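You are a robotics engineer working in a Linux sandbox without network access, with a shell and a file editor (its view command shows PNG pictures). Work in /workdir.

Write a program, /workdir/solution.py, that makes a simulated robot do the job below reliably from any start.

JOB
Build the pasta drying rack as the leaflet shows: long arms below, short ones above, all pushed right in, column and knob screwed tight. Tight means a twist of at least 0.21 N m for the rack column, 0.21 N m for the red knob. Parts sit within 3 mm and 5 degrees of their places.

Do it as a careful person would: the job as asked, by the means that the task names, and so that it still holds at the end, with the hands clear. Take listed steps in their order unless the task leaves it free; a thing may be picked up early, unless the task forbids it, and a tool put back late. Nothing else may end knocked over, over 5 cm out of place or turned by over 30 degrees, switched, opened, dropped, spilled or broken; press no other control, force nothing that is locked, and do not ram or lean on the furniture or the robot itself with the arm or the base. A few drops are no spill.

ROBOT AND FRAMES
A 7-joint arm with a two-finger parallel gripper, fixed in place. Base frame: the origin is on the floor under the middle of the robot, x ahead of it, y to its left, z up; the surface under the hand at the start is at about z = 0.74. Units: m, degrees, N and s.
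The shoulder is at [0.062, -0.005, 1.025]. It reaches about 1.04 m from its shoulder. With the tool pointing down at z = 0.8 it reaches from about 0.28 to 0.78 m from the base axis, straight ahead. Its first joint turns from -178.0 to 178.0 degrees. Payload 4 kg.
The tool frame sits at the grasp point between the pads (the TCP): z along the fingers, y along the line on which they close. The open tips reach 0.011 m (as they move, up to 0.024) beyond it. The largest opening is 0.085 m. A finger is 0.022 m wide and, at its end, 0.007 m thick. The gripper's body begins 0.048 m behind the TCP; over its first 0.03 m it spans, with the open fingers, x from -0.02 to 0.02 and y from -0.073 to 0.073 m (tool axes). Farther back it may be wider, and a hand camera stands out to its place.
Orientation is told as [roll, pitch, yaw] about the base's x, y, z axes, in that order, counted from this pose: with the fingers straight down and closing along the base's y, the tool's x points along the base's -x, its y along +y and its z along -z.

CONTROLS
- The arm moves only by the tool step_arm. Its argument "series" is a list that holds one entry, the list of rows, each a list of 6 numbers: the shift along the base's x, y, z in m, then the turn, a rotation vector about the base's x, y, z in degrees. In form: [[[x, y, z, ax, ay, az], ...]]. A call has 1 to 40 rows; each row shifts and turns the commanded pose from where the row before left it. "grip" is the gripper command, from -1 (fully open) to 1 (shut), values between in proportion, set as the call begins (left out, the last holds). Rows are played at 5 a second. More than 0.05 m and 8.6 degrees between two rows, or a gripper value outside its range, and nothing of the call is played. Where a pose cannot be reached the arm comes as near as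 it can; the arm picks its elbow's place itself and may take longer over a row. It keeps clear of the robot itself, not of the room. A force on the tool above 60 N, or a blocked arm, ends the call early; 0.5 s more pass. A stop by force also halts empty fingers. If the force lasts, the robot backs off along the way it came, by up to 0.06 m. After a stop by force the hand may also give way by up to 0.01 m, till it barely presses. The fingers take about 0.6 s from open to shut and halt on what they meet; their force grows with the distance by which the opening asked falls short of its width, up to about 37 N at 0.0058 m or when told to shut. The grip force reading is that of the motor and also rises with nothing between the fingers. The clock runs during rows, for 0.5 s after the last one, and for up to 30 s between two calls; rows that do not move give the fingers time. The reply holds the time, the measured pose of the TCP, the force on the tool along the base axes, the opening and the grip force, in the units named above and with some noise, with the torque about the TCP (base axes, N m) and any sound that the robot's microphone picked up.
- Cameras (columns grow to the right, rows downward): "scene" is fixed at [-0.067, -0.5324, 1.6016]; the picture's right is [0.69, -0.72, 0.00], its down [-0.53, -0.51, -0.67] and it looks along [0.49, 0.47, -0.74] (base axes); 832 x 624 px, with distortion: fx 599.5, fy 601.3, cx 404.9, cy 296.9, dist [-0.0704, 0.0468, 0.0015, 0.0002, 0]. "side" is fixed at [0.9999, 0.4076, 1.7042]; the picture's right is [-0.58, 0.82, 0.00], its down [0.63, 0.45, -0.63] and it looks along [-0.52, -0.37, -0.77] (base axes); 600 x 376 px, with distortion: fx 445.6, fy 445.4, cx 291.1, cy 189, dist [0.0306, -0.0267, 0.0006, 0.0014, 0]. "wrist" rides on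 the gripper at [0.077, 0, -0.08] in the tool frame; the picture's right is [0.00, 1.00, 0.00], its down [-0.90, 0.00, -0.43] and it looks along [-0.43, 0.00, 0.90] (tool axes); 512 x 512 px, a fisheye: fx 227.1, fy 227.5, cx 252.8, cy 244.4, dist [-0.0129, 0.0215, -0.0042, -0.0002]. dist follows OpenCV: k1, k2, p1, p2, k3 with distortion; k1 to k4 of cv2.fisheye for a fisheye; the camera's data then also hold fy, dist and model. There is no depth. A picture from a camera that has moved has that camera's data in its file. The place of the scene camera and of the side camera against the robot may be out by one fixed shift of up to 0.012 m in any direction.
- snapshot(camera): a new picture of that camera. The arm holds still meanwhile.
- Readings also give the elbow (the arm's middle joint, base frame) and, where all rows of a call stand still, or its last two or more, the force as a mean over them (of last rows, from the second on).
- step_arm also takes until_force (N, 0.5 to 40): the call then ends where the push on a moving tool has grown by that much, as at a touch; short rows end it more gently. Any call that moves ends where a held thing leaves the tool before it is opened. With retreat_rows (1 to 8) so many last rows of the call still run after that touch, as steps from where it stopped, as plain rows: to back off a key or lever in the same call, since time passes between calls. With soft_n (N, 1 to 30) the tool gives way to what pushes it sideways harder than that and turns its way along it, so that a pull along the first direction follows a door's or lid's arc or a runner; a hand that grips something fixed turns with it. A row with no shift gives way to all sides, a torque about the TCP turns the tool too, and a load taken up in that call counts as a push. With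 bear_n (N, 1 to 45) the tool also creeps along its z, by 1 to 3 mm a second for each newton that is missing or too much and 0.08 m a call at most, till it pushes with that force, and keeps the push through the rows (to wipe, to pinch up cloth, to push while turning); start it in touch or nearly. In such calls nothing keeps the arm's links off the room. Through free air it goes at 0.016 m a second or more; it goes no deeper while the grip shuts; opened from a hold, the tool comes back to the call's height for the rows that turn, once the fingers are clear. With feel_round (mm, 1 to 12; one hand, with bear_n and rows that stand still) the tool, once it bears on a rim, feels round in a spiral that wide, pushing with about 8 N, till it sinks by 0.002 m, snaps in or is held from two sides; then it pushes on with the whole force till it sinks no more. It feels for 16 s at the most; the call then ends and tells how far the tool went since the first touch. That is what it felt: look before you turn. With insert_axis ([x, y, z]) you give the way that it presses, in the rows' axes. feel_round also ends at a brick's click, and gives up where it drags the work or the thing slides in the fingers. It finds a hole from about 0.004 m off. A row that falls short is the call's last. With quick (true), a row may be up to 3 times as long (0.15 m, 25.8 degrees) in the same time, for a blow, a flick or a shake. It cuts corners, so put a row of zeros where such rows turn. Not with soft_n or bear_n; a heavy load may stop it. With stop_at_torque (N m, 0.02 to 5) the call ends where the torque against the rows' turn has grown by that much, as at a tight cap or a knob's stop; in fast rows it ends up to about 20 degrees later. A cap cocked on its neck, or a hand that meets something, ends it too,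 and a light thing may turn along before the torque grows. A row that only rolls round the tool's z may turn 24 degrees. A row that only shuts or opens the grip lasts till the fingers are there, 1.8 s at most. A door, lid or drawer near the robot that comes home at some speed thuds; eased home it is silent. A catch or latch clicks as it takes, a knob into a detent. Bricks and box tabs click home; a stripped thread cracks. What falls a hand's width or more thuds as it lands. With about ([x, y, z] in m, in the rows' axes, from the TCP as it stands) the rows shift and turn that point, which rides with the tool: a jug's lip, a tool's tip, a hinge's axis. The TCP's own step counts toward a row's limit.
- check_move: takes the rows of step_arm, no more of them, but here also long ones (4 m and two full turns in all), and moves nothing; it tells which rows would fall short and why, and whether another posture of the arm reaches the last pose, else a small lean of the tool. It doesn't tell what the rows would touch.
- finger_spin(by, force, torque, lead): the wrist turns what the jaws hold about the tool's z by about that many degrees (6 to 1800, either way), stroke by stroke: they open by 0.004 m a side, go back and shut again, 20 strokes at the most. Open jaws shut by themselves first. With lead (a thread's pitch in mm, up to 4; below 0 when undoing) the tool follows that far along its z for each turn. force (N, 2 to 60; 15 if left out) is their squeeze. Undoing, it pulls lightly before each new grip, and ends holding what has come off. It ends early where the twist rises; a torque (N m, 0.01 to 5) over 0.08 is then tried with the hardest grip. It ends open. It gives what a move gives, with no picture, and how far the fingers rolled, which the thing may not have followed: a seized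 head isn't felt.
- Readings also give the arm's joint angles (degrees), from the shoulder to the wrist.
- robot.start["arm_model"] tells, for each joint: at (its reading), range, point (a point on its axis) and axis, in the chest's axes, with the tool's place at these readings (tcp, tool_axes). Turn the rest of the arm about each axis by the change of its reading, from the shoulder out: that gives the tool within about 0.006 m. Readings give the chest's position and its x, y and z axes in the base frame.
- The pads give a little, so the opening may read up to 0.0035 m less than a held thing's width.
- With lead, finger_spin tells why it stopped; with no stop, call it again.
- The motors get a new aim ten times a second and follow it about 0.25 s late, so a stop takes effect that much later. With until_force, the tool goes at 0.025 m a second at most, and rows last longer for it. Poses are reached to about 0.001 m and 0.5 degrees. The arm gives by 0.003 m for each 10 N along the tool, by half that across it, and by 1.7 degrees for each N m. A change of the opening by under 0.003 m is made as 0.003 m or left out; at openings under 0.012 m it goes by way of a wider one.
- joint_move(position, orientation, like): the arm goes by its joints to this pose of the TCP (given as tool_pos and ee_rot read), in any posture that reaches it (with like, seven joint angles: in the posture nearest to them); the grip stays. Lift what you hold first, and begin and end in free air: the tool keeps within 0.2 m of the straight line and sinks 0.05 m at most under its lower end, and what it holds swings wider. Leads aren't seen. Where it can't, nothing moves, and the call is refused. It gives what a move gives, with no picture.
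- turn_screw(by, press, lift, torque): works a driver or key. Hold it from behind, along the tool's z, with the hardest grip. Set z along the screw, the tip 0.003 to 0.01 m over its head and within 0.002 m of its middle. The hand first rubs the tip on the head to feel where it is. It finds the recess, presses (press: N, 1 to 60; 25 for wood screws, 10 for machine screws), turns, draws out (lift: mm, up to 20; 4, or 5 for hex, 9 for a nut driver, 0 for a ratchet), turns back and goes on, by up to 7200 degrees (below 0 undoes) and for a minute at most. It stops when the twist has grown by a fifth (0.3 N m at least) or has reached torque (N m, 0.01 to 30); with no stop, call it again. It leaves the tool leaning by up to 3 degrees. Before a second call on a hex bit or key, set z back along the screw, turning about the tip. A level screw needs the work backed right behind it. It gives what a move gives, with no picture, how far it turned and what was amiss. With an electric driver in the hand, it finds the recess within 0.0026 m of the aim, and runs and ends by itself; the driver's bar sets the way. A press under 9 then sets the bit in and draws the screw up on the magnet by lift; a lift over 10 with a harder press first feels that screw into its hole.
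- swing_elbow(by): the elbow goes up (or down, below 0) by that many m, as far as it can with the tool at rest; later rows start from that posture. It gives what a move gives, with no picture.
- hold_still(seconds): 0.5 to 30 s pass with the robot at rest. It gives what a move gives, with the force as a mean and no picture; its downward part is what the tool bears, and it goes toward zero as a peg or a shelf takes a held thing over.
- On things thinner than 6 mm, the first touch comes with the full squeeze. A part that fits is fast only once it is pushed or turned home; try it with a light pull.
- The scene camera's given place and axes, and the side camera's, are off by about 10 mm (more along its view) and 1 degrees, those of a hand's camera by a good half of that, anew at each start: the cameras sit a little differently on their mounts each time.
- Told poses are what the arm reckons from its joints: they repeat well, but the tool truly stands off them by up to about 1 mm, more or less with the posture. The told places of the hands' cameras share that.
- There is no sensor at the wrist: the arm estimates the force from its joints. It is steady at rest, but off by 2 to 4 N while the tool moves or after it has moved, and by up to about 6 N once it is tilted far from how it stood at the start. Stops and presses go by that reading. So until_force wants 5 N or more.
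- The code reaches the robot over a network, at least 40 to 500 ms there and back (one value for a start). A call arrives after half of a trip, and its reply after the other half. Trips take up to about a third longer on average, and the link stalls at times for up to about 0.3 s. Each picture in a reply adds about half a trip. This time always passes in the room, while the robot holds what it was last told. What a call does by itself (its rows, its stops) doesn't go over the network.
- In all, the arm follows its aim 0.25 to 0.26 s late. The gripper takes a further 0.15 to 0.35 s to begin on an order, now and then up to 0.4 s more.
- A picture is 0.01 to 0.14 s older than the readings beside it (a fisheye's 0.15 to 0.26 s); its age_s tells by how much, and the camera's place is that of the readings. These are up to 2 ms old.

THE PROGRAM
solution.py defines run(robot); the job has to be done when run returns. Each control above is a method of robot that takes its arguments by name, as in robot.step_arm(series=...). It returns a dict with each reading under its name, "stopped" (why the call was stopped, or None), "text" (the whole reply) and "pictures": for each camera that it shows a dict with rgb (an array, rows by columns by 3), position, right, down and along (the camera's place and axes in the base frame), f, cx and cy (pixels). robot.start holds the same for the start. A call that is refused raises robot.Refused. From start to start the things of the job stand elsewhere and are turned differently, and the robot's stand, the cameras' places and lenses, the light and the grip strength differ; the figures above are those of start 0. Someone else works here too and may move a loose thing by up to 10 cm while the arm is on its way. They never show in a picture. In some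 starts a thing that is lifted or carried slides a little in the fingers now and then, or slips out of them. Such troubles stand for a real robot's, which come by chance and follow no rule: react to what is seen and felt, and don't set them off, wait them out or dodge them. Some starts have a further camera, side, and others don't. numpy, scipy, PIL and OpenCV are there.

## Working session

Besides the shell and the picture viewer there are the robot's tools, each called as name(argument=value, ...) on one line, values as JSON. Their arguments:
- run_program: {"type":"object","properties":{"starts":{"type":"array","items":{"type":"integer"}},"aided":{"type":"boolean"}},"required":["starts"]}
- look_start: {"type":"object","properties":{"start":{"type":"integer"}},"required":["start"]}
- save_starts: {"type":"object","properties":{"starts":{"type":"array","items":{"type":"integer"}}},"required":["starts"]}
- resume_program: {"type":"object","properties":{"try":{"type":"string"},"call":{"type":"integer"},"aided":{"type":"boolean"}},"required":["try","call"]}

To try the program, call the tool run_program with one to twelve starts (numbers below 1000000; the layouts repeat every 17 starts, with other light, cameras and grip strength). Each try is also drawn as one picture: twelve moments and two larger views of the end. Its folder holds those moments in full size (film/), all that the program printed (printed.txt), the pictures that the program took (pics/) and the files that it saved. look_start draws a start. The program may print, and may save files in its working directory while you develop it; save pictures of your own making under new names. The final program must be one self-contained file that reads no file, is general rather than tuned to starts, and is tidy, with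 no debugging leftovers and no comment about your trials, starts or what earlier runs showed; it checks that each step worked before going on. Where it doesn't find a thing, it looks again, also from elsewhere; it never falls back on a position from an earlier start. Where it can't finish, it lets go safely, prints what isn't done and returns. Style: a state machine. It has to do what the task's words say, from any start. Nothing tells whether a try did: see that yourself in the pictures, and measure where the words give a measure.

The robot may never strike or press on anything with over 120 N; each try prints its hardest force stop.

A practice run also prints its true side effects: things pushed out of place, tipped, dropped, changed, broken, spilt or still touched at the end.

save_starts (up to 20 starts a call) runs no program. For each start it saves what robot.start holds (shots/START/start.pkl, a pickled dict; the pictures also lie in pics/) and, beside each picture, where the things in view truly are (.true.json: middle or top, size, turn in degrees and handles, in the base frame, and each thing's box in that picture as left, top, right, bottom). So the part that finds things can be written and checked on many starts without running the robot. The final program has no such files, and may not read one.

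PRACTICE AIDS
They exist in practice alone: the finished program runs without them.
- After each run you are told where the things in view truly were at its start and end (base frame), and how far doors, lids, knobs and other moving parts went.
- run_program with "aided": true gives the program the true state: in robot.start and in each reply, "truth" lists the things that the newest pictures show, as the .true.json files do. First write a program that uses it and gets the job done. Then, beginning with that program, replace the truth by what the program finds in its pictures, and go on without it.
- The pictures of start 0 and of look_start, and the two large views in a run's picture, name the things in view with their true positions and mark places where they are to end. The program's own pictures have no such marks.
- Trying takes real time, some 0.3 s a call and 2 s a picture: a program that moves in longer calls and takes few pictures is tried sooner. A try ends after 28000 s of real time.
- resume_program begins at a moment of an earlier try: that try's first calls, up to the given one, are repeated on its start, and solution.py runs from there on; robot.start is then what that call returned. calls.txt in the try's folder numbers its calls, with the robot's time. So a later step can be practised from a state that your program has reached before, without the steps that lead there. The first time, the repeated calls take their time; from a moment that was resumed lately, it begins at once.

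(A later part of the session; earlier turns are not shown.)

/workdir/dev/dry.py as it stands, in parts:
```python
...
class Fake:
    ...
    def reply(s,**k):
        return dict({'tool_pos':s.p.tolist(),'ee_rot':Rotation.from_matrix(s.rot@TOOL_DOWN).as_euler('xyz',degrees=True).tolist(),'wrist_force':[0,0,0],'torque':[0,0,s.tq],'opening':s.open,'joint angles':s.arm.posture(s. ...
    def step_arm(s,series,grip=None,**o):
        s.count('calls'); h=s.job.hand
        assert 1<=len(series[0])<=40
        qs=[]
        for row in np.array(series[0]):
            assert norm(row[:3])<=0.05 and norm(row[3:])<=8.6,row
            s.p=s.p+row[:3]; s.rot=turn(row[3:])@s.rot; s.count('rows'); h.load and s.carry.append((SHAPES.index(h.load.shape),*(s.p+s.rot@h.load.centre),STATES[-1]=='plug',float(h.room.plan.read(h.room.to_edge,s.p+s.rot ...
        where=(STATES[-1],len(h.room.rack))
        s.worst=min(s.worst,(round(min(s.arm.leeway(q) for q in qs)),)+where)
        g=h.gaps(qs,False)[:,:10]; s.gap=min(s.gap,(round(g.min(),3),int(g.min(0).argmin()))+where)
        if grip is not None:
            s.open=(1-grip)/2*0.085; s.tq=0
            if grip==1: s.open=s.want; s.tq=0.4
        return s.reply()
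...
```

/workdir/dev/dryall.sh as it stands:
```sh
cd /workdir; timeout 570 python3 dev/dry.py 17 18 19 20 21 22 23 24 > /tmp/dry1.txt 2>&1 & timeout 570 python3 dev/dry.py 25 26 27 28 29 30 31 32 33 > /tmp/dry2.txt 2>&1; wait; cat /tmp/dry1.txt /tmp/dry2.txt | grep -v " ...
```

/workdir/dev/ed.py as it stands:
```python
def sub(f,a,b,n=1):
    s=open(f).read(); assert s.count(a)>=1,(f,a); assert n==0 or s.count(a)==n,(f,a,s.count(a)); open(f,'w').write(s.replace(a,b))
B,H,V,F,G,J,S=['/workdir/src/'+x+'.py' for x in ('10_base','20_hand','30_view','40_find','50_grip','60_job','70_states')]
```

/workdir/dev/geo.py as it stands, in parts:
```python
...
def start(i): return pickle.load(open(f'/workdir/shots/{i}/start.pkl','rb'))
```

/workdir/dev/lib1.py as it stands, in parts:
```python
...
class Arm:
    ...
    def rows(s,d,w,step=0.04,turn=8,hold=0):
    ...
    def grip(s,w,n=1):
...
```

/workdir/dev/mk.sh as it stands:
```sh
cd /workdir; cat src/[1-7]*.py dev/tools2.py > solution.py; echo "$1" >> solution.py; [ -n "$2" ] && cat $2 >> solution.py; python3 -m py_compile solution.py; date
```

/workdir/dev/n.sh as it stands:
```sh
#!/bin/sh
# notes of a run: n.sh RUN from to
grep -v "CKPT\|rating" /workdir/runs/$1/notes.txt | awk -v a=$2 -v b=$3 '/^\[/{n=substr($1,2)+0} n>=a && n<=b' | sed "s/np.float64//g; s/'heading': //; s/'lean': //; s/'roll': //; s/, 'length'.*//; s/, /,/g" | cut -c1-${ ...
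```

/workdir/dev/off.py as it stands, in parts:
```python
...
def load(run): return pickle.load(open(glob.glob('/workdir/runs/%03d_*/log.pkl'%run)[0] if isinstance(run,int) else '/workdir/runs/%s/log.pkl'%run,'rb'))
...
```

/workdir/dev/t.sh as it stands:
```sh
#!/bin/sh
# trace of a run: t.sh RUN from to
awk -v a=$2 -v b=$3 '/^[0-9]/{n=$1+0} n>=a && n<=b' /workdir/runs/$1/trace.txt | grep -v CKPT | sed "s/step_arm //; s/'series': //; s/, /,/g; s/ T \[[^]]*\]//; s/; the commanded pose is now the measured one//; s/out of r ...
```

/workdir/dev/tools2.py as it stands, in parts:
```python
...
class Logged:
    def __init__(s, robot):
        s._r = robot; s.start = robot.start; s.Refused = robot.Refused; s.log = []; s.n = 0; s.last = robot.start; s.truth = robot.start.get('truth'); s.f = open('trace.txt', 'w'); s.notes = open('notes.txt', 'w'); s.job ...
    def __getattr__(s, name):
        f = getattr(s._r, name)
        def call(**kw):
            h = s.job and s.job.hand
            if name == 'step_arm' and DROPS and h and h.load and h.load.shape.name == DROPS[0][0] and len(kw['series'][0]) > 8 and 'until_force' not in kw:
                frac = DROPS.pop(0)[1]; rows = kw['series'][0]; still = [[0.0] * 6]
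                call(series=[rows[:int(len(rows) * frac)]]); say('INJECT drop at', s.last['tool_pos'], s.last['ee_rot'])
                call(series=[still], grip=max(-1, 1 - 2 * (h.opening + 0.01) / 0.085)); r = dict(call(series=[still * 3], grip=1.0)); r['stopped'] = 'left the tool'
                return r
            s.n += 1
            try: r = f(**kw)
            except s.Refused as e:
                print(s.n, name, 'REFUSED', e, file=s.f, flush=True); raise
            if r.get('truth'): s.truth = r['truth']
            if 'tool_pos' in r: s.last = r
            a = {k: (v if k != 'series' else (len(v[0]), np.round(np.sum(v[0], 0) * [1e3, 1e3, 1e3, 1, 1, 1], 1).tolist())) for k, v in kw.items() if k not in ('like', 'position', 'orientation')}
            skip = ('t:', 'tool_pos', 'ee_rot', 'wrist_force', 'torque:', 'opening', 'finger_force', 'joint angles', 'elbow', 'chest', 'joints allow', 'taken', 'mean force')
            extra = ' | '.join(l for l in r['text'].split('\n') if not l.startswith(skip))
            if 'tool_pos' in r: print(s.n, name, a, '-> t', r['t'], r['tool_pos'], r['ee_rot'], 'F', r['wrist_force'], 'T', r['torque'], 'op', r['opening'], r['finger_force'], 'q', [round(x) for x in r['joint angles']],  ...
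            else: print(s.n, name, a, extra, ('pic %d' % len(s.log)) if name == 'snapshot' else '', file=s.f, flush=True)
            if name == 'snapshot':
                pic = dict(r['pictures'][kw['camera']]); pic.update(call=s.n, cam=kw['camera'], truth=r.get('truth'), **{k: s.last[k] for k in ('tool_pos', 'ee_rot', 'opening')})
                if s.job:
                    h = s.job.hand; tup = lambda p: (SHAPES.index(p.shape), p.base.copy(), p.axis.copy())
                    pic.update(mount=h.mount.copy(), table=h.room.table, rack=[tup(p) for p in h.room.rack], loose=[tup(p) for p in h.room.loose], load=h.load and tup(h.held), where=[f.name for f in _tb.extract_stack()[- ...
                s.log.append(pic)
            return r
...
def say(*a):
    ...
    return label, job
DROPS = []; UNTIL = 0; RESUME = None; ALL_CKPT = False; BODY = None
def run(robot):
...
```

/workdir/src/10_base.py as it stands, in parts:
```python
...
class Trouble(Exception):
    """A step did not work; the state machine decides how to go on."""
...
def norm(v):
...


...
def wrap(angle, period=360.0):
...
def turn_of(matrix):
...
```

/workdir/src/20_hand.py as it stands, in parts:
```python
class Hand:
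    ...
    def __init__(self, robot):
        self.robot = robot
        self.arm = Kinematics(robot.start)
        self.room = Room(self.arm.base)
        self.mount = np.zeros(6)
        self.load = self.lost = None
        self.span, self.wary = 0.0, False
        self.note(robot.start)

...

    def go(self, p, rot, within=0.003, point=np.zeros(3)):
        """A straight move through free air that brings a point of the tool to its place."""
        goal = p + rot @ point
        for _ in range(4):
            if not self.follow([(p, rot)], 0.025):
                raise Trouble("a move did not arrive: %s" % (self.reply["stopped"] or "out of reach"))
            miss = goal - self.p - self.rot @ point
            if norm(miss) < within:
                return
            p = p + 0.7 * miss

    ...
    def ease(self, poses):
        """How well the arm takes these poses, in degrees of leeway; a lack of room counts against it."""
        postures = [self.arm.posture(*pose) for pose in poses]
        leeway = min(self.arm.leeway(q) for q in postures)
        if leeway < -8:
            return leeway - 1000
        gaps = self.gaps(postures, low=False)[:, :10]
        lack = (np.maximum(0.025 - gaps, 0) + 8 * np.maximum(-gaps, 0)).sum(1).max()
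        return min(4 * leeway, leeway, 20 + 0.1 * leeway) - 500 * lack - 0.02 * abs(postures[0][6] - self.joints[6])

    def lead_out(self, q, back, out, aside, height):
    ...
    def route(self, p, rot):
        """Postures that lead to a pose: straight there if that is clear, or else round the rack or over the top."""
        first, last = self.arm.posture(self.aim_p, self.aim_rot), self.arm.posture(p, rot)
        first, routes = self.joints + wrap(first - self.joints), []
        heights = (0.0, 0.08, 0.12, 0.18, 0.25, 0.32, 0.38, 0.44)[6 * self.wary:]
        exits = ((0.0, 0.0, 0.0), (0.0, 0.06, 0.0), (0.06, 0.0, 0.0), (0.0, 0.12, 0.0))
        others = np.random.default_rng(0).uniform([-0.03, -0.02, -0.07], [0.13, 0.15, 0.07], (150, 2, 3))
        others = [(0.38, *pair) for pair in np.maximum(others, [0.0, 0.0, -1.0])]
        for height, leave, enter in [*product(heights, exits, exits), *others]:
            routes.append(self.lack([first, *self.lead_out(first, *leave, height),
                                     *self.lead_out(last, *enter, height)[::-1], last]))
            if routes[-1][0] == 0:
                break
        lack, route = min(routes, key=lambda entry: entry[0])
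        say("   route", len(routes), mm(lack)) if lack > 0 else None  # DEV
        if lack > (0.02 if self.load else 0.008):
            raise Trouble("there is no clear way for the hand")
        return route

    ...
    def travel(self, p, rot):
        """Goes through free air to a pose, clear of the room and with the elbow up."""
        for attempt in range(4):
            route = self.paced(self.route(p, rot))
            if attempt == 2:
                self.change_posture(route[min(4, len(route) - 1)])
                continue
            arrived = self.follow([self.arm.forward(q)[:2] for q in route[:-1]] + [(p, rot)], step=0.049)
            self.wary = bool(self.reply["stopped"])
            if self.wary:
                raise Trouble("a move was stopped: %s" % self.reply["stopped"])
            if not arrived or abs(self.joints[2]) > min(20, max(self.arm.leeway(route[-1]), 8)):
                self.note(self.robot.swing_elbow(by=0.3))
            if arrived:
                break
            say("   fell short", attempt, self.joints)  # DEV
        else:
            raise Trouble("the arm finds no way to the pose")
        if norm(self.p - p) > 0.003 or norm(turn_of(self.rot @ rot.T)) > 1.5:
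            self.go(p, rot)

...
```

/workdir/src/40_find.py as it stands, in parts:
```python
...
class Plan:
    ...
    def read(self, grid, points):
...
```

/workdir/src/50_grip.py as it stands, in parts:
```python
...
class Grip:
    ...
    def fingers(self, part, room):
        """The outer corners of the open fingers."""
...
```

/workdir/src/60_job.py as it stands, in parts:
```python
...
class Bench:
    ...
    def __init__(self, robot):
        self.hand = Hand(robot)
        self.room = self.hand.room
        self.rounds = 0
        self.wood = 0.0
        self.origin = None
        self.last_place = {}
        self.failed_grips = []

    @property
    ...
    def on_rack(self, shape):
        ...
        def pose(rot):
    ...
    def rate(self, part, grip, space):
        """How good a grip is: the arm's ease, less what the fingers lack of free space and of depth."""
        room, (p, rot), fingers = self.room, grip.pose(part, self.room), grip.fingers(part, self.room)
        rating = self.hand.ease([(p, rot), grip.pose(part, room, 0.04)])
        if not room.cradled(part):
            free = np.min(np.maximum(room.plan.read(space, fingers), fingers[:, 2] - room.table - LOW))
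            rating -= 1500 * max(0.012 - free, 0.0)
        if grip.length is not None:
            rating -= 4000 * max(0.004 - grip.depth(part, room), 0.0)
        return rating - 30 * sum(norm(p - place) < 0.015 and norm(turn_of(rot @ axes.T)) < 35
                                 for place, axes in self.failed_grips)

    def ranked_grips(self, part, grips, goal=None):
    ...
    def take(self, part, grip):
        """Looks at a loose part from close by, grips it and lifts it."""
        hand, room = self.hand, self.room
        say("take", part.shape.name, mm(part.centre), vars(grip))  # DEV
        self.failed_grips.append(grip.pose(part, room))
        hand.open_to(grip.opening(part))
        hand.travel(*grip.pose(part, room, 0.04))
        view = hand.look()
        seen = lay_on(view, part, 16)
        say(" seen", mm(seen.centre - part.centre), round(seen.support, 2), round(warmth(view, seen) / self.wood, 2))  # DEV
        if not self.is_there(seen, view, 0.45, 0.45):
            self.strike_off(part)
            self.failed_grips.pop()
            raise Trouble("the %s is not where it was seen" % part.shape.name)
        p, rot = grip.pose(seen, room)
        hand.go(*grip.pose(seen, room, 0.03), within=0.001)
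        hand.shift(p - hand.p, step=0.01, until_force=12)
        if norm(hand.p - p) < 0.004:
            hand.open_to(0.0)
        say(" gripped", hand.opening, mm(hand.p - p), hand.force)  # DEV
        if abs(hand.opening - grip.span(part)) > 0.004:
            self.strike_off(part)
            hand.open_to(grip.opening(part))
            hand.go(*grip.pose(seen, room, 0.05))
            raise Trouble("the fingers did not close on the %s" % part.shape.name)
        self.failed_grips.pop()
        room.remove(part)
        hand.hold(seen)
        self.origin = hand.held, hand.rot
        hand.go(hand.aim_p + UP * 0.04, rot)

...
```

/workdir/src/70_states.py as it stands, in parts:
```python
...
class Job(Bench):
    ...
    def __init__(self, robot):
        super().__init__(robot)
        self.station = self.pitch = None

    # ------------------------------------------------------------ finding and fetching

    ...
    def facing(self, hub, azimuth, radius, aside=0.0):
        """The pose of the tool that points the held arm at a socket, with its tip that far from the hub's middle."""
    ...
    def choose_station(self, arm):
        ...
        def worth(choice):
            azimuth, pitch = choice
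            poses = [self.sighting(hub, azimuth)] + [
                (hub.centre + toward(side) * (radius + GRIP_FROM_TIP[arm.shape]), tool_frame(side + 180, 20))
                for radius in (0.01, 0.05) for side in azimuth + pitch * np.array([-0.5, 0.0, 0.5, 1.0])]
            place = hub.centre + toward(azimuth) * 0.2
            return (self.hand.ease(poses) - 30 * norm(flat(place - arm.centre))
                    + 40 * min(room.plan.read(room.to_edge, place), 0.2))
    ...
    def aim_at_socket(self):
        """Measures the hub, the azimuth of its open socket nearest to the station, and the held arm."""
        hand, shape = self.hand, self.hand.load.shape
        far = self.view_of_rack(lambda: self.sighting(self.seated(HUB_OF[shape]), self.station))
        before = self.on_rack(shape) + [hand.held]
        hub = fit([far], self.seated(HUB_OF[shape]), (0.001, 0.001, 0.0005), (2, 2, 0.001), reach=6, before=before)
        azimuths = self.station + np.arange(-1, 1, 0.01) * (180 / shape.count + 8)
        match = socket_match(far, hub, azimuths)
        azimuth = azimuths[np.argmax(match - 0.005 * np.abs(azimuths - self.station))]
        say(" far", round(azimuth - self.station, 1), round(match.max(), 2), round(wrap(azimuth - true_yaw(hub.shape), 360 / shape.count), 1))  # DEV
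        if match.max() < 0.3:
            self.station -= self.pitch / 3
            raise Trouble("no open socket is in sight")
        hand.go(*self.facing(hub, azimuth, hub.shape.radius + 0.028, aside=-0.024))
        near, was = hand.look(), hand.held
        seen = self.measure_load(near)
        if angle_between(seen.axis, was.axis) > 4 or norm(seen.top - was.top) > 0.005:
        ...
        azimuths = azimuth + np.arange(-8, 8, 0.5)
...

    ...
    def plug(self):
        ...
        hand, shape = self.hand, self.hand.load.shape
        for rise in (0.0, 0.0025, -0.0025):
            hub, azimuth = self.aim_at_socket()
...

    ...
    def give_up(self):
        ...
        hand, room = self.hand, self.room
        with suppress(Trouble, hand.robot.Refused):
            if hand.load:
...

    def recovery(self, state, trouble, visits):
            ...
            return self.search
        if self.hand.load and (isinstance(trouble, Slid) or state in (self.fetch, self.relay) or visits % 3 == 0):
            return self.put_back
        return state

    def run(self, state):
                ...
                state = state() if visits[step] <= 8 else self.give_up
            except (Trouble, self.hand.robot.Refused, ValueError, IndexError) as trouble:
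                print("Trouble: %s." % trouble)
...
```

```bash
cd /workdir; sh dev/n.sh 035_start50 380 424 200; sh dev/t.sh 035_start50 384 396 230; grep -h "  route" runs/035*/notes.txt; grep -h "twist" runs/035_start48/notes.txt runs/035_start60/notes.txt runs/035_start41/notes.txt | sed 's/np.float64//g'; grep -h "spin" runs/035*/notes.txt | cut -c1-200 | grep -v None
```

```text
[380]  swung 0.4 None
[381]  in 16.3 -4.3 False
[386]  arm out by -0.7 droop -1.0 turn 0.4 0.87 err ([-0.4,0.3,-2.9],-2,-4.9)
[388]  arms turned -0.5 true -0.4
[388]  arms turned 0.0 true 0.3
[388] take red knob [630.5,325.3,754.4] {160,10,0.0
[389]    route 278 8.8
[389] TROUBLE there is no clear way for the hand
[389] take red knob [630.5,325.3,754.4] {340,10,0.0
[390]    route 278 0.8
[392]  seen [0.0,-1.0,-0.0] 0.88 1.7
[395]  gripped 0.0316 [0.4,-0.2,0.1] [ 1.55 -1.21 -0.07]
[396]    route 278 4.4
[399]  foot [1.4,0.0,-0.0] 0.78
[399]  in hand [-0.4,0.3,0.2] [-0.3,0.3,0.2] 0.1 0.94 0.96 err None None
[404]  lowered [-0.4,0.2,240.8] [0.14 0.25 2.47]
[407]  seated [1.1,-0.6,-8.3] [ 0.001 -0.001  1.   ] 0.64 err None
[409]  seated [-0.7,0.6,-1.8] [-0.001  0.     1.   ] 0.83 err None
[416]  spin {'mean force': [0.27,1.19,1.36],'fingers rolled': 910.0,'strokes': 6} None 's rolled: 910.0\nstrokes: 6'
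[417]  spin {'mean force': [1.24,0.11,-0.21],'fingers rolled': 720.0,'strokes': 5} None 's rolled: 720.0\nstrokes: 5'
[418]  spin {'mean force': [-0.06,-0.82,1.0],'fingers rolled': 540.0,'strokes': 6} the twist at the wrist rose to the torque asked for 's rolled: 540.0\nstrokes: 6\nstopped: the twist at the wrist ros
[422]  seated [-0.5,0.6,-2.1] [-0.  0.  1.] 0.87 err None
[424]  arms turned -8.0 true -0.4
[424]  arms turned -8.0 true 0.3
384 {(4,[0,0,35,0,0,0.0])} -> t 891.9 [0.4758,0.295,1.0157] [-0.1,19.7,-69.7] F [-0.2,0.8,-0.7] op 0.0241 0.1 q [14,28,-16,79,-13,71,87] 
385 {(13,[-16,-83.9,37.3,-41,18.2,-63.5])} -> t 895.4 [0.4598,0.2103,1.0529] [-6.9,-18.1,-138.8] F [-1.4,1.1,-0.6] op 0.0241 0.2 q [30,35,7,60,-5,105,16] 
386   pic 66
#  arm out by -0.7 droop -1.0 turn 0.4 0.87 err ([-0.4,0.3,-2.9],-2,-4.9)
387 {(6,[-47.9,89.1,52.9,9.7,-16.7,19.9])} -> t 898.1 [0.4117,0.2996,1.106] [0,0.1,-120.0] F [1.9,-0.5,0.9] op 0.0241 0.0 q [40,20,0,70,0,89,20] 
388   pic 67
#  arms turned -0.5 true -0.4
#  arms turned 0.0 true 0.3
# rating 12.0
# take red knob [630.5,325.3,754.4] {'heading': 160,'lean': 10,'roll': 0,'length': None,'width': None}
389 {(1,[0,0,0,0,0,0.0]),'grip': -0.12941176470588234} -> t 900.0 [0.4118,0.2996,1.1058] [0,0.1,-120.1] F [1.8,-0.4,1.0] op 0.0481 0.1 q [40,20,0,70,0,89,20] 
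#    route 278 8.8
# TROUBLE there is no clear way for the hand
# rating 7.4
# take red knob [630.5,325.3,754.4] {'heading': 340,'lean': 10,'roll': 0,'length': None,'width': None}
390 {(1,[0,0,0,0,0,0.0]),'grip': -0.12941176470588234} -> t 904.9 [0.4118,0.2996,1.1058] [0,0.1,-120.1] F [1.9,-0.4,0.8] op 0.0481 0.1 q [40,20,0,70,0,89,20] 
#    route 278 0.8
391 {(26,[225.6,23.5,-296.3,5,-10.4,-79.7])} -> t 913.4 [0.6378,0.3231,0.8101] [0,10,160.2] F [1.9,-0.6,0.1] op 0.0481 0.0 q [41,57,18,62,-9,57,-47] 
392   pic 68
#  seen [0,-1,-0.0] 0.88 1.7
393 {(3,[0,-1,-10,-0,0,-0.0])} -> t 915.0 [0.6371,0.322,0.7999] [0,9.9,160.2] F [0.9,-1.2,0.5] op 0.0481 0.1 q [41,57,18,63,-9,56,-46] 
394 {(6,[-0.2,-0,-30.2,0,0,0.0]),'until_force': 12} -> t 917.1 [0.6375,0.3219,0.769] [0,9.9,160.2] F [1.4,-1.8,-0.2] op 0.0481 0.1 q [41,60,18,63,-10,52,-47] 
395 {(1,[0,0,0,0,0,0.0]),'grip': 1.0} -> t 918.8 [0.6373,0.3218,0.7698] [0.1,9.9,160.2] F [1.5,-1,-0.2] op 0.0316 34.5 q [41,60,18,63,-10,52,-47] 
#  gripped 0.0316 [0.4,-0.2,0.1] [ 1.55 -1.21 -0.07]
396 {(4,[0,0,40,-0,0,0.0])} -> t 920.2 [0.6377,0.3218,0.8097] [0.1,9.9,160.2] F [1.4,-0.9,-0.4] op 0.0316 34.4 q [41,57,18,62,-9,57,-47] 
#    route 278 4.4
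[389]    route 278 8.8
[390]    route 278 0.8
[396]    route 278 4.4
[491]    route 278 4.0
[63]    route 278 1.1
[93]  twist [0.19, 0.39, 0.17, 0.13, 0.42, 0.19, 0.11, 0.07] 0.08 0.1
[106]  twist [0.1, 0.37, 0.46, 0.3, 0.24, 0.51, 0.5, 0.25] 0.04 0.34
[83]  twist [0.75, 0.98, 0.97, 0.73, 0.38, 0.75, 1.0, 0.64] 0.36 0.38
[95]  twist [0.51, 0.71, 0.84, 0.86, 0.63, 1.03, 0.81, 0.94] 0.66 0.19
[506]  spin {'mean force': [-0.27, -2.73, -1.37], 'fingers rolled': 553.0, 'strokes': 6} the twist at the wrist rose to the torque asked for 's rolled: 553.0\nstrokes: 6\nstopped: the twist at the wrist rose to the torque asked for'
[95]  twist [0.12, 0.04, 0.17, 0.05, 0.14, -0.08, 0.13, -0.09] -0.23 0.28
[107]  twist [0.35, 0.0, -0.06, -0.07, 0.4, 0.14, 0.2, 0.14] -0.07 0.2
[417]  spin {'mean force': [-2.06, 1.22, -1.21], 'fingers rolled': 502.0, 'strokes': 5} the twist at the wrist rose to the torque asked for 's rolled: 502.0\nstrokes: 5\nstopped: the twist at the wrist rose to the torque asked for'
[417]  spin {'mean force': [-2.06, 1.22, -1.21], 'fingers rolled': 502.0, 'strokes': 5} the twist at the wrist rose to the torque asked for 's rolled: 502.0\nstrokes: 5\nstopped: the twist at the wris
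[94]  spin {'mean force': [1.49, -0.87, -1.71], 'fingers rolled': 553.0, 'strokes': 7} it turns too hard, or the strokes slip, at about 0.26 N m 's rolled: 553.0\nstrokes: 7\nstopped: it turns too har
[480]  spin {'mean force': [2.09, -1.52, -0.94], 'fingers rolled': 578.0, 'strokes': 6} the twist at the wrist rose to the torque asked for 's rolled: 578.0\nstrokes: 6\nstopped: the twist at the wris
[444]  spin {'mean force': [-0.47, 0.83, 2.0], 'fingers rolled': 553.0, 'strokes': 6} the twist at the wrist rose to the torque asked for 's rolled: 553.0\nstrokes: 6\nstopped: the twist at the wrist 
[426]  spin {'mean force': [-0.23, 0.85, -1.15], 'fingers rolled': 540.0, 'strokes': 6} the twist at the wrist rose to the torque asked for 's rolled: 540.0\nstrokes: 6\nstopped: the twist at the wris
[501]  spin {'mean force': [-0.12, -1.57, 0.49], 'fingers rolled': 502.0, 'strokes': 5} the twist at the wrist rose to the torque asked for 's rolled: 502.0\nstrokes: 5\nstopped: the twist at the wris
[418]  spin {'mean force': [-0.06, -0.82, 1.0], 'fingers rolled': 540.0, 'strokes': 6} the twist at the wrist rose to the torque asked for 's rolled: 540.0\nstrokes: 6\nstopped: the twist at the wrist
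[506]  spin {'mean force': [-0.27, -2.73, -1.37], 'fingers rolled': 553.0, 'strokes': 6} the twist at the wrist rose to the torque asked for 's rolled: 553.0\nstrokes: 6\nstopped: the twist at the wri
[417]  spin {'mean force': [1.75, -0.15, 1.08], 'fingers rolled': 501.0, 'strokes': 6} the twist at the wrist rose to the torque asked for 's rolled: 501.0\nstrokes: 6\nstopped: the twist at the wrist
```

```bash
cd /workdir; cat > /tmp/e2.py <<'EOF'
exec(open('/workdir/dev/ed.py').read())
# poses that failed are shunned by every chooser
sub(H,'''        self.span, self.wary = 0.0, False
''','''        self.span, self.wary, self.shunned = 0.0, False, []
''')
sub(H,'''    def go(self, p, rot, within=0.003, point=np.zeros(3)):''','''    def failure(self, p, rot, why, near=0.06):
        """The trouble to raise for a pose that has not worked; poses near it count as hard from now on."""
        self.shunned.append((p, rot, near))
        return Trouble(why)

    def go(self, p, rot, within=0.003, point=np.zeros(3)):''')
sub(H,'''raise Trouble("a move did not arrive: %s" % (self.reply["stopped"] or "out of reach"))''','''raise self.failure(p, rot, "a move did not arrive: %s" % (self.reply["stopped"] or "out of reach"))''')
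sub(H,'''a lack of room counts against it."""''','''a lack of room and failures count against it."""''')
sub(H,'''        return min(4 * leeway, leeway, 20 + 0.1 * leeway) - 500 * lack - 0.02 * abs(postures[0][6] - self.joints[6])
''','''        failures = sum(any(norm(p - place) < near and norm(turn_of(rot @ axes.T)) < 33 for p, rot in poses)
                       for place, axes, near in self.shunned)
        return (min(4 * leeway, leeway, 20 + 0.1 * leeway) - 500 * lack - 30 * failures
                - 0.02 * abs(postures[0][6] - self.joints[6]))
''')
sub(H,'''raise Trouble("there is no clear way for the hand")''','''raise self.failure(p, rot, "there is no clear way for the hand")''')
sub(H,'''raise Trouble("a move was stopped: %s" % self.reply["stopped"])''','''raise self.failure(p, rot, "a move was stopped: %s" % self.reply["stopped"])''')
sub(H,'''raise Trouble("the arm finds no way to the pose")''','''raise self.failure(p, rot, "the arm finds no way to the pose")''')
sub(J,'''        self.failed_grips = []
''','')
sub(J,'''        return rating - 30 * sum(norm(p - place) < 0.015 and norm(turn_of(rot @ axes.T)) < 35
                                 for place, axes in self.failed_grips)
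''','''        return rating
''')
sub(J,'''        room, (p, rot), fingers = self.room, grip.pose(part, self.room), grip.fingers(part, self.room)
        rating = self.hand.ease([(p, rot), grip.pose(part, room, 0.04)])
''','''        room, fingers = self.room, grip.fingers(part, self.room)
        rating = self.hand.ease([grip.pose(part, room), grip.pose(part, room, 0.04)])
''')
sub(J,'''        self.failed_grips.append(grip.pose(part, room))
''','')
sub(J,'''            self.failed_grips.pop()
''','')
sub(J,'''        self.failed_grips.pop()
''','')
sub(J,'''raise Trouble("the fingers did not close on the %s" % part.shape.name)''','''raise hand.failure(p, rot, "the fingers did not close on the %s" % part.shape.name, near=0.015)''')
# the first socket
sub(S,'''for radius in (0.01, 0.05) for side''','''for radius in (0.01, 0.06) for side''')
sub(S,'''        hand.go(*self.facing(hub, azimuth, hub.shape.radius + 0.028, aside=-0.024))
''','''        if not self.on_rack(shape):
            azimuth = self.station + wrap(azimuth - self.station, abs(self.pitch))
        aside = np.copysign(0.024, self.station + self.pitch / 4 - azimuth)
        hand.go(*self.facing(hub, azimuth, hub.shape.radius + 0.028, aside))
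''')
sub(S,'for rise in (0.0, 0.0025, -0.0025):','for rise in (0.0007, 0.0048, -0.003):')
# recovery
sub(S,'''        self.station = self.pitch = None
''','''        self.station = self.pitch = None
        self.setbacks = Trouble, robot.Refused, ValueError, IndexError
''')
sub(S,'suppress(Trouble, hand.robot.Refused)','suppress(*self.setbacks)',2)
sub(S,'except (Trouble, self.hand.robot.Refused, ValueError, IndexError) as trouble:','except self.setbacks as trouble:')
sub(S,'''        if self.hand.load and (isinstance(trouble, Slid) or state in (self.fetch, self.relay) or visits % 3 == 0):
            return self.put_back
        return state
''','''        if not self.hand.load:
            return self.fetch if state in (self.stack, self.plug, self.put_back) else state
        if isinstance(trouble, Slid) or state in (self.fetch, self.relay) or visits % 3 == 0:
            return self.put_back
        return state
''')
EOF
python3 /tmp/e2.py; grep -n "failed_grips" -r src dev/*.py | head
```

```text
(no output)
```

```bash
cd /workdir; python3 - <<'EOF'
exec(open('/workdir/dev/ed.py').read())
sub(S,'''        aside = np.copysign(0.024, self.station + self.pitch / 4 - azimuth)
        hand.go(*self.facing(hub, azimuth, hub.shape.radius + 0.028, aside))
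''','''        hand.go(*self.facing(hub, azimuth, hub.shape.radius + 0.028, np.copysign(0.024, self.station - azimuth)))
''')
EOF
grep -H "left the tool" runs/0[23]*/trace.txt | sed "s/step_arm //; s/'series': //; s/, /,/g; s/ T \[[^]]*\]//; s/runs.//; s/.trace.txt//" | cut -c1-290; sh dev/n.sh 035_start44 25 48; sh dev/n.sh 035_start44 360 385
```

```text
021_start7:394 {(40,[-72.6,253.9,244.3,-102.1,-60.2,258.2])} -> t 921.4 [0.4028,0.0155,1.0438] [44.1,14.5,-43.6] F [1.3,-0.2,1.7] op 0.0254 2.6 q [-30,5,8,121,-49,72,-168] heard: thud | stopped in row 12: the held thing left the tool; the commanded pose is now the measured one
021_start7:# TROUBLE a move was stopped: stopped in row 12: the held thing left the tool; the commanded pose is now the measured one
022_start1:499 {(19,[261.4,64.2,-288.2,37.8,-3.0,43.3])} -> t 1027.4 [0.5053,0.239,1.0834] [-12.2,22.0,-107.3] F [-0.5,2.4,1.1] op 0.0 30.0 q [23,25,15,74,-31,85,70] stopped in row 8: the held thing left the tool; the commanded pose is now the measured one
022_start2:76 {(8,[0.4,0.5,-50.7,0.0,0.0,0.0]),'until_force': 6} -> t 205.5 [0.278,0.7375,0.7791] [30.8,-0.5,15.1] F [-0.1,-1.3,-1.3] op 0.0 29.5 q [61,64,-12,60,-15,34,142] stopped in row 7: the held thing left the tool; the commanded pose is now the measured one
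022_start3:405 {(3,[36.1,4.1,-0.4,0.0,-0.0,5.0])} -> t 883.7 [0.3735,-0.0652,0.9786] [-0.2,20.1,-102.5] F [1.2,-1.3,0.0] op 0.0 30.1 q [-10,10,24,114,-25,67,123] hardest press of base,trunk or arm so far: 66 N | stops so far: 4 | stopped in row 3: the held thing left the tool; the commande
022_start4:66 {(9,[21.4,-203.7,10.0,-0.0,-0.0,-15.2])} -> t 169.2 [0.8048,-0.0028,0.8502] [-15.0,-0.4,66.7] F [-0.2,0.3,0.5] op 0.0 29.7 q [3,61,4,44,3,62,-116] stopped in row 5: the held thing left the tool; the commanded pose is now the measured one
031_start8:234 {(25,[64.2,-274.1,52.2,25.6,30.1,-46.6])} -> t 733.7 [0.4203,0.2262,0.8623] [-0.2,41.9,-49.6] F [1.1,-2.7,0.7] op 0.0 27.8 q [-8,47,-26,94,-20,64,129] stopped in row 23: the held thing left the tool; the commanded pose is now the measured one
034_start46:177 {(4,[0.0,0.0,40.0,0.0,-0.0,-0.0])} -> t 535.1 [0.406,0.3595,0.816] [12.5,19.4,-163.7] F [0.7,-0.3,2.8] op 0.0 30.4 q [62,39,3,103,35,37,-73] stopped in row 4: the held thing left the tool; the commanded pose is now the measured one
034_start46:364 {(40,[-38.4,209.1,148.3,71.9,-116.0,202.2])} -> t 900.8 [0.3428,-0.2184,0.8546] [15.4,-13.6,84.6] F [1.7,-0.7,1.6] op 0.0 30.4 q [-55,38,-23,99,11,66,-66] stopped in row 14: the held thing left the tool; the commanded pose is now the measured one
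035_start44:32 {(4,[0.0,0.0,40.0,0.0,0.0,-0.0])} -> t 110.3 [0.3606,-0.4347,0.8073] [-0.1,29.9,39.9] F [2.0,-1.1,-0.9] op 0.0409 1.2 q [-37,49,4,87,33,55,-123] stopped in row 4: the held thing left the tool; the commanded pose is now the measured one
035_start44:367 {(17,[2.0,157.4,107.4,10.2,-24.2,86.8])} -> t 858.5 [0.4747,-0.1281,0.8734] [-10.6,32.8,-128.8] F [0.5,-1.5,-3.6] op 0.0 35.7 q [-58,40,-29,101,-19,53,101] stopped in row 10: the held thing left the tool; the commanded pose is now the measured one
[25] mount [1.3,1.4,-9.8] [ 0.31 -0.55 -0.15] table [360.5,-434.9,740.0] [0.98,0.99,0.99,0.97,0.98]
[25] found 17 wood 2.1312187960743905
[25] take collar [360.8,-435.0,749.0] {220,30,0.0
[28]  seen [-0.3,0.0,0.0] 0.97 0.1
[31]  gripped 0.0524 [-0.1,-0.1,0.2] [ 1.72 -2.82  0.53]
[32] TROUBLE the collar slipped out of the fingers
[39]  study collar [356.0,-438.5,749.0] [0.005 0.001 1.   ] 0.97 0.35 err ([1.0,1.5,-0.0],0)
[39] take collar [356.0,-438.5,749.0] {220,30,0.0
[42]  seen [0.4,0.3,0.0] 0.97 0.1
[45]  gripped 0.0524 [-0.2,-0.4,-0.3] [ 1.46 -2.12  2.53]
[48]  foot [0.6,0.4,-0.0] 0.74
[48]  in hand [-0.5,0.7,-0.5] [-0.4,0.7,-0.5] 0.2 0.58 0.58 err ([-0.8,1.6,-0.0],0) ([0.0,1.2,-0.2],0)
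[362]  seen [-0.5,-0.7,-0.0] 0.91 0.71
[365]  gripped 0.012 [0.5,-0.6,-0.4] [ 1.12 -2.76 -1.46]
[367] TROUBLE the short arm slipped out of the fingers
[376]  study short arm [466.3,-107.3,745.4] [-0.771 -0.637  0.012] 0.77 1.01 err ([-0.7,0.2,0.6],0,-1.1)
[376] take short arm [466.3,-107.3,745.4] {180,0,0
[379]  seen [-0.3,-0.2,-0.0] 0.86 0.74
[382]  gripped 0.012 [0.3,-0.1,-0.8] [ 2.13 -2.57  1.7 ]
```

```bash
cd /workdir; python3 - <<'EOF'
exec(open('/workdir/dev/ed.py').read())
T='/workdir/dev/tools2.py'
sub(T,'''            s.n += 1
            try: r = f(**kw)''','''            if name == 'step_arm' and h and h.load and len(h.room.rack) in s.plan and len(kw['series'][0]) > 8 and 'until_force' not in kw and _tb.extract_stack()[-4].name == 'travel':
                frac = s.plan.pop(len(h.room.rack)); rows = kw['series'][0]; still = [[0.0] * 6]; k = max(1, int((len(rows) - 5) * frac))
                call(series=[rows[:k][:8]])
                if k > 8: call(series=[rows[8:k]])
                say('INJECT drop of', h.load.shape.name, 'at', s.last['tool_pos'], s.last['ee_rot'])
                call(series=[rows[k:k + 4]], grip=max(-1, 1 - 2 * (h.opening + 0.01) / 0.085)); r = dict(call(series=[still * 3], grip=1.0)); r['stopped'] = 'left the tool'
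                return r
            s.n += 1
            try: r = f(**kw)''')
sub(T,'''s.job = None
''','''s.job = None; rng = np.random.default_rng(int(abs(sum(robot.start['joint angles']) * 1000 + robot.start['pictures']['wrist']['f'] * 1000))); s.plan = {int(k): rng.uniform() for k in rng.choice(np.arange(1, 17), NDROPS, replace=False)}
''')
sub(T,'DROPS = []; UNTIL','NDROPS = 0; DROPS = []; UNTIL')
EOF
sh dev/mk.sh "ALL_CKPT=False; NDROPS=4"; sh dev/dryall.sh
```

```text
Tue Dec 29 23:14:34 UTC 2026
17 carry 951 risk 133 near 0 high 34 {279, 1848, 67} leeway (12, 'fetch', 1) gap ((0.01), 6, 'tighten_column', 3) relays 0 cpu 20 []
18 carry 876 risk 92 near 4 high 27 {289, 1830, 68} leeway (5, 'init', 1) gap ((-0.004), 7, 'fetch', 12) relays 1 cpu 26 ['   route 278 2.8']
19 carry 967 risk 248 near 0 high 17 {288, 1977, 68} leeway (11, 'plug', 12) gap ((0.009), 6, 'tighten_column', 3) relays 1 cpu 15 []
20 carry 909 risk 180 near 0 high 35 {289, 1868, 68} leeway (3, 'screw_knob', 17) gap ((-0.003), 6, 'stack', 10) relays 1 cpu 20 []
21 carry 975 risk 223 near 0 high 20 {288, 1931, 68} leeway (14, 'screw_knob', 17) gap ((-0.003), 6, 'stack', 10) relays 1 cpu 17 []
22 carry 945 risk 195 near 4 high 16 {289, 1926, 68} leeway (15, 'check_arm', 16) gap ((0.01), 6, 'tighten_column', 3) relays 1 cpu 14 []
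23 carry 902 risk 177 near 0 high 32 {278, 1865, 67} leeway (10, 'fetch', 3) gap ((-0.004), 6, 'stack', 10) relays 0 cpu 14 []
24 carry 886 risk 216 near 0 high 13 {279, 1828, 67} leeway (13, 'fetch', 3) gap ((0.01), 6, 'tighten_column', 3) relays 0 cpu 14 []
25 carry 934 risk 244 near 0 high 19 {279, 1826, 67} leeway (14, 'fetch', 2) gap ((0.01), 6, 'tighten_column', 3) relays 0 cpu 22 []
26 carry 908 risk 133 near 0 high 32 {278, 1931, 67} leeway (7, 'fetch', 3) gap ((0.01), 6, 'tighten_column', 3) relays 0 cpu 25 ['   route 278 3.9']
27 carry 1138 risk 74 near 0 high 19 {293, 2191, 68} leeway (11, 'fetch', 3) gap ((0.009), 6, 'tighten_column', 3) relays 1 cpu 25 []
28 carry 914 risk 145 near 0 high 6 {288, 1895, 68} leeway (18, 'fetch', 1) gap ((0.01), 6, 'tighten_column', 3) relays 1 cpu 18 []
29 carry 941 risk 215 near 0 high 40 {289, 1929, 68} leeway (9, 'fetch', 11) gap ((0.009), 6, 'tighten_column', 3) relays 1 cpu 26 ['   route 278 1.4']
30 carry 918 risk 200 near 0 high 24 {279, 1932, 67} leeway (-1, 'fetch', 1) gap ((0.01), 6, 'tighten_column', 3) relays 0 cpu 21 []
31 carry 912 risk 173 near 0 high 17 {288, 1890, 68} leeway (-2, 'init', 1) gap ((0.01), 6, 'tighten_column', 3) relays 1 cpu 13 []
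32 carry 930 risk 227 near 0 high 17 {289, 1953, 68} leeway (-1, 'init', 1) gap ((0.001), 5, 'fetch', 12) relays 1 cpu 19 []
33 carry 928 risk 182 near 0 high 22 {288, 1962, 68} leeway (0, 'init', 1) gap ((-0.003), 6, 'stack', 10) relays 1 cpu 20 ['   route 278 1.4']
```

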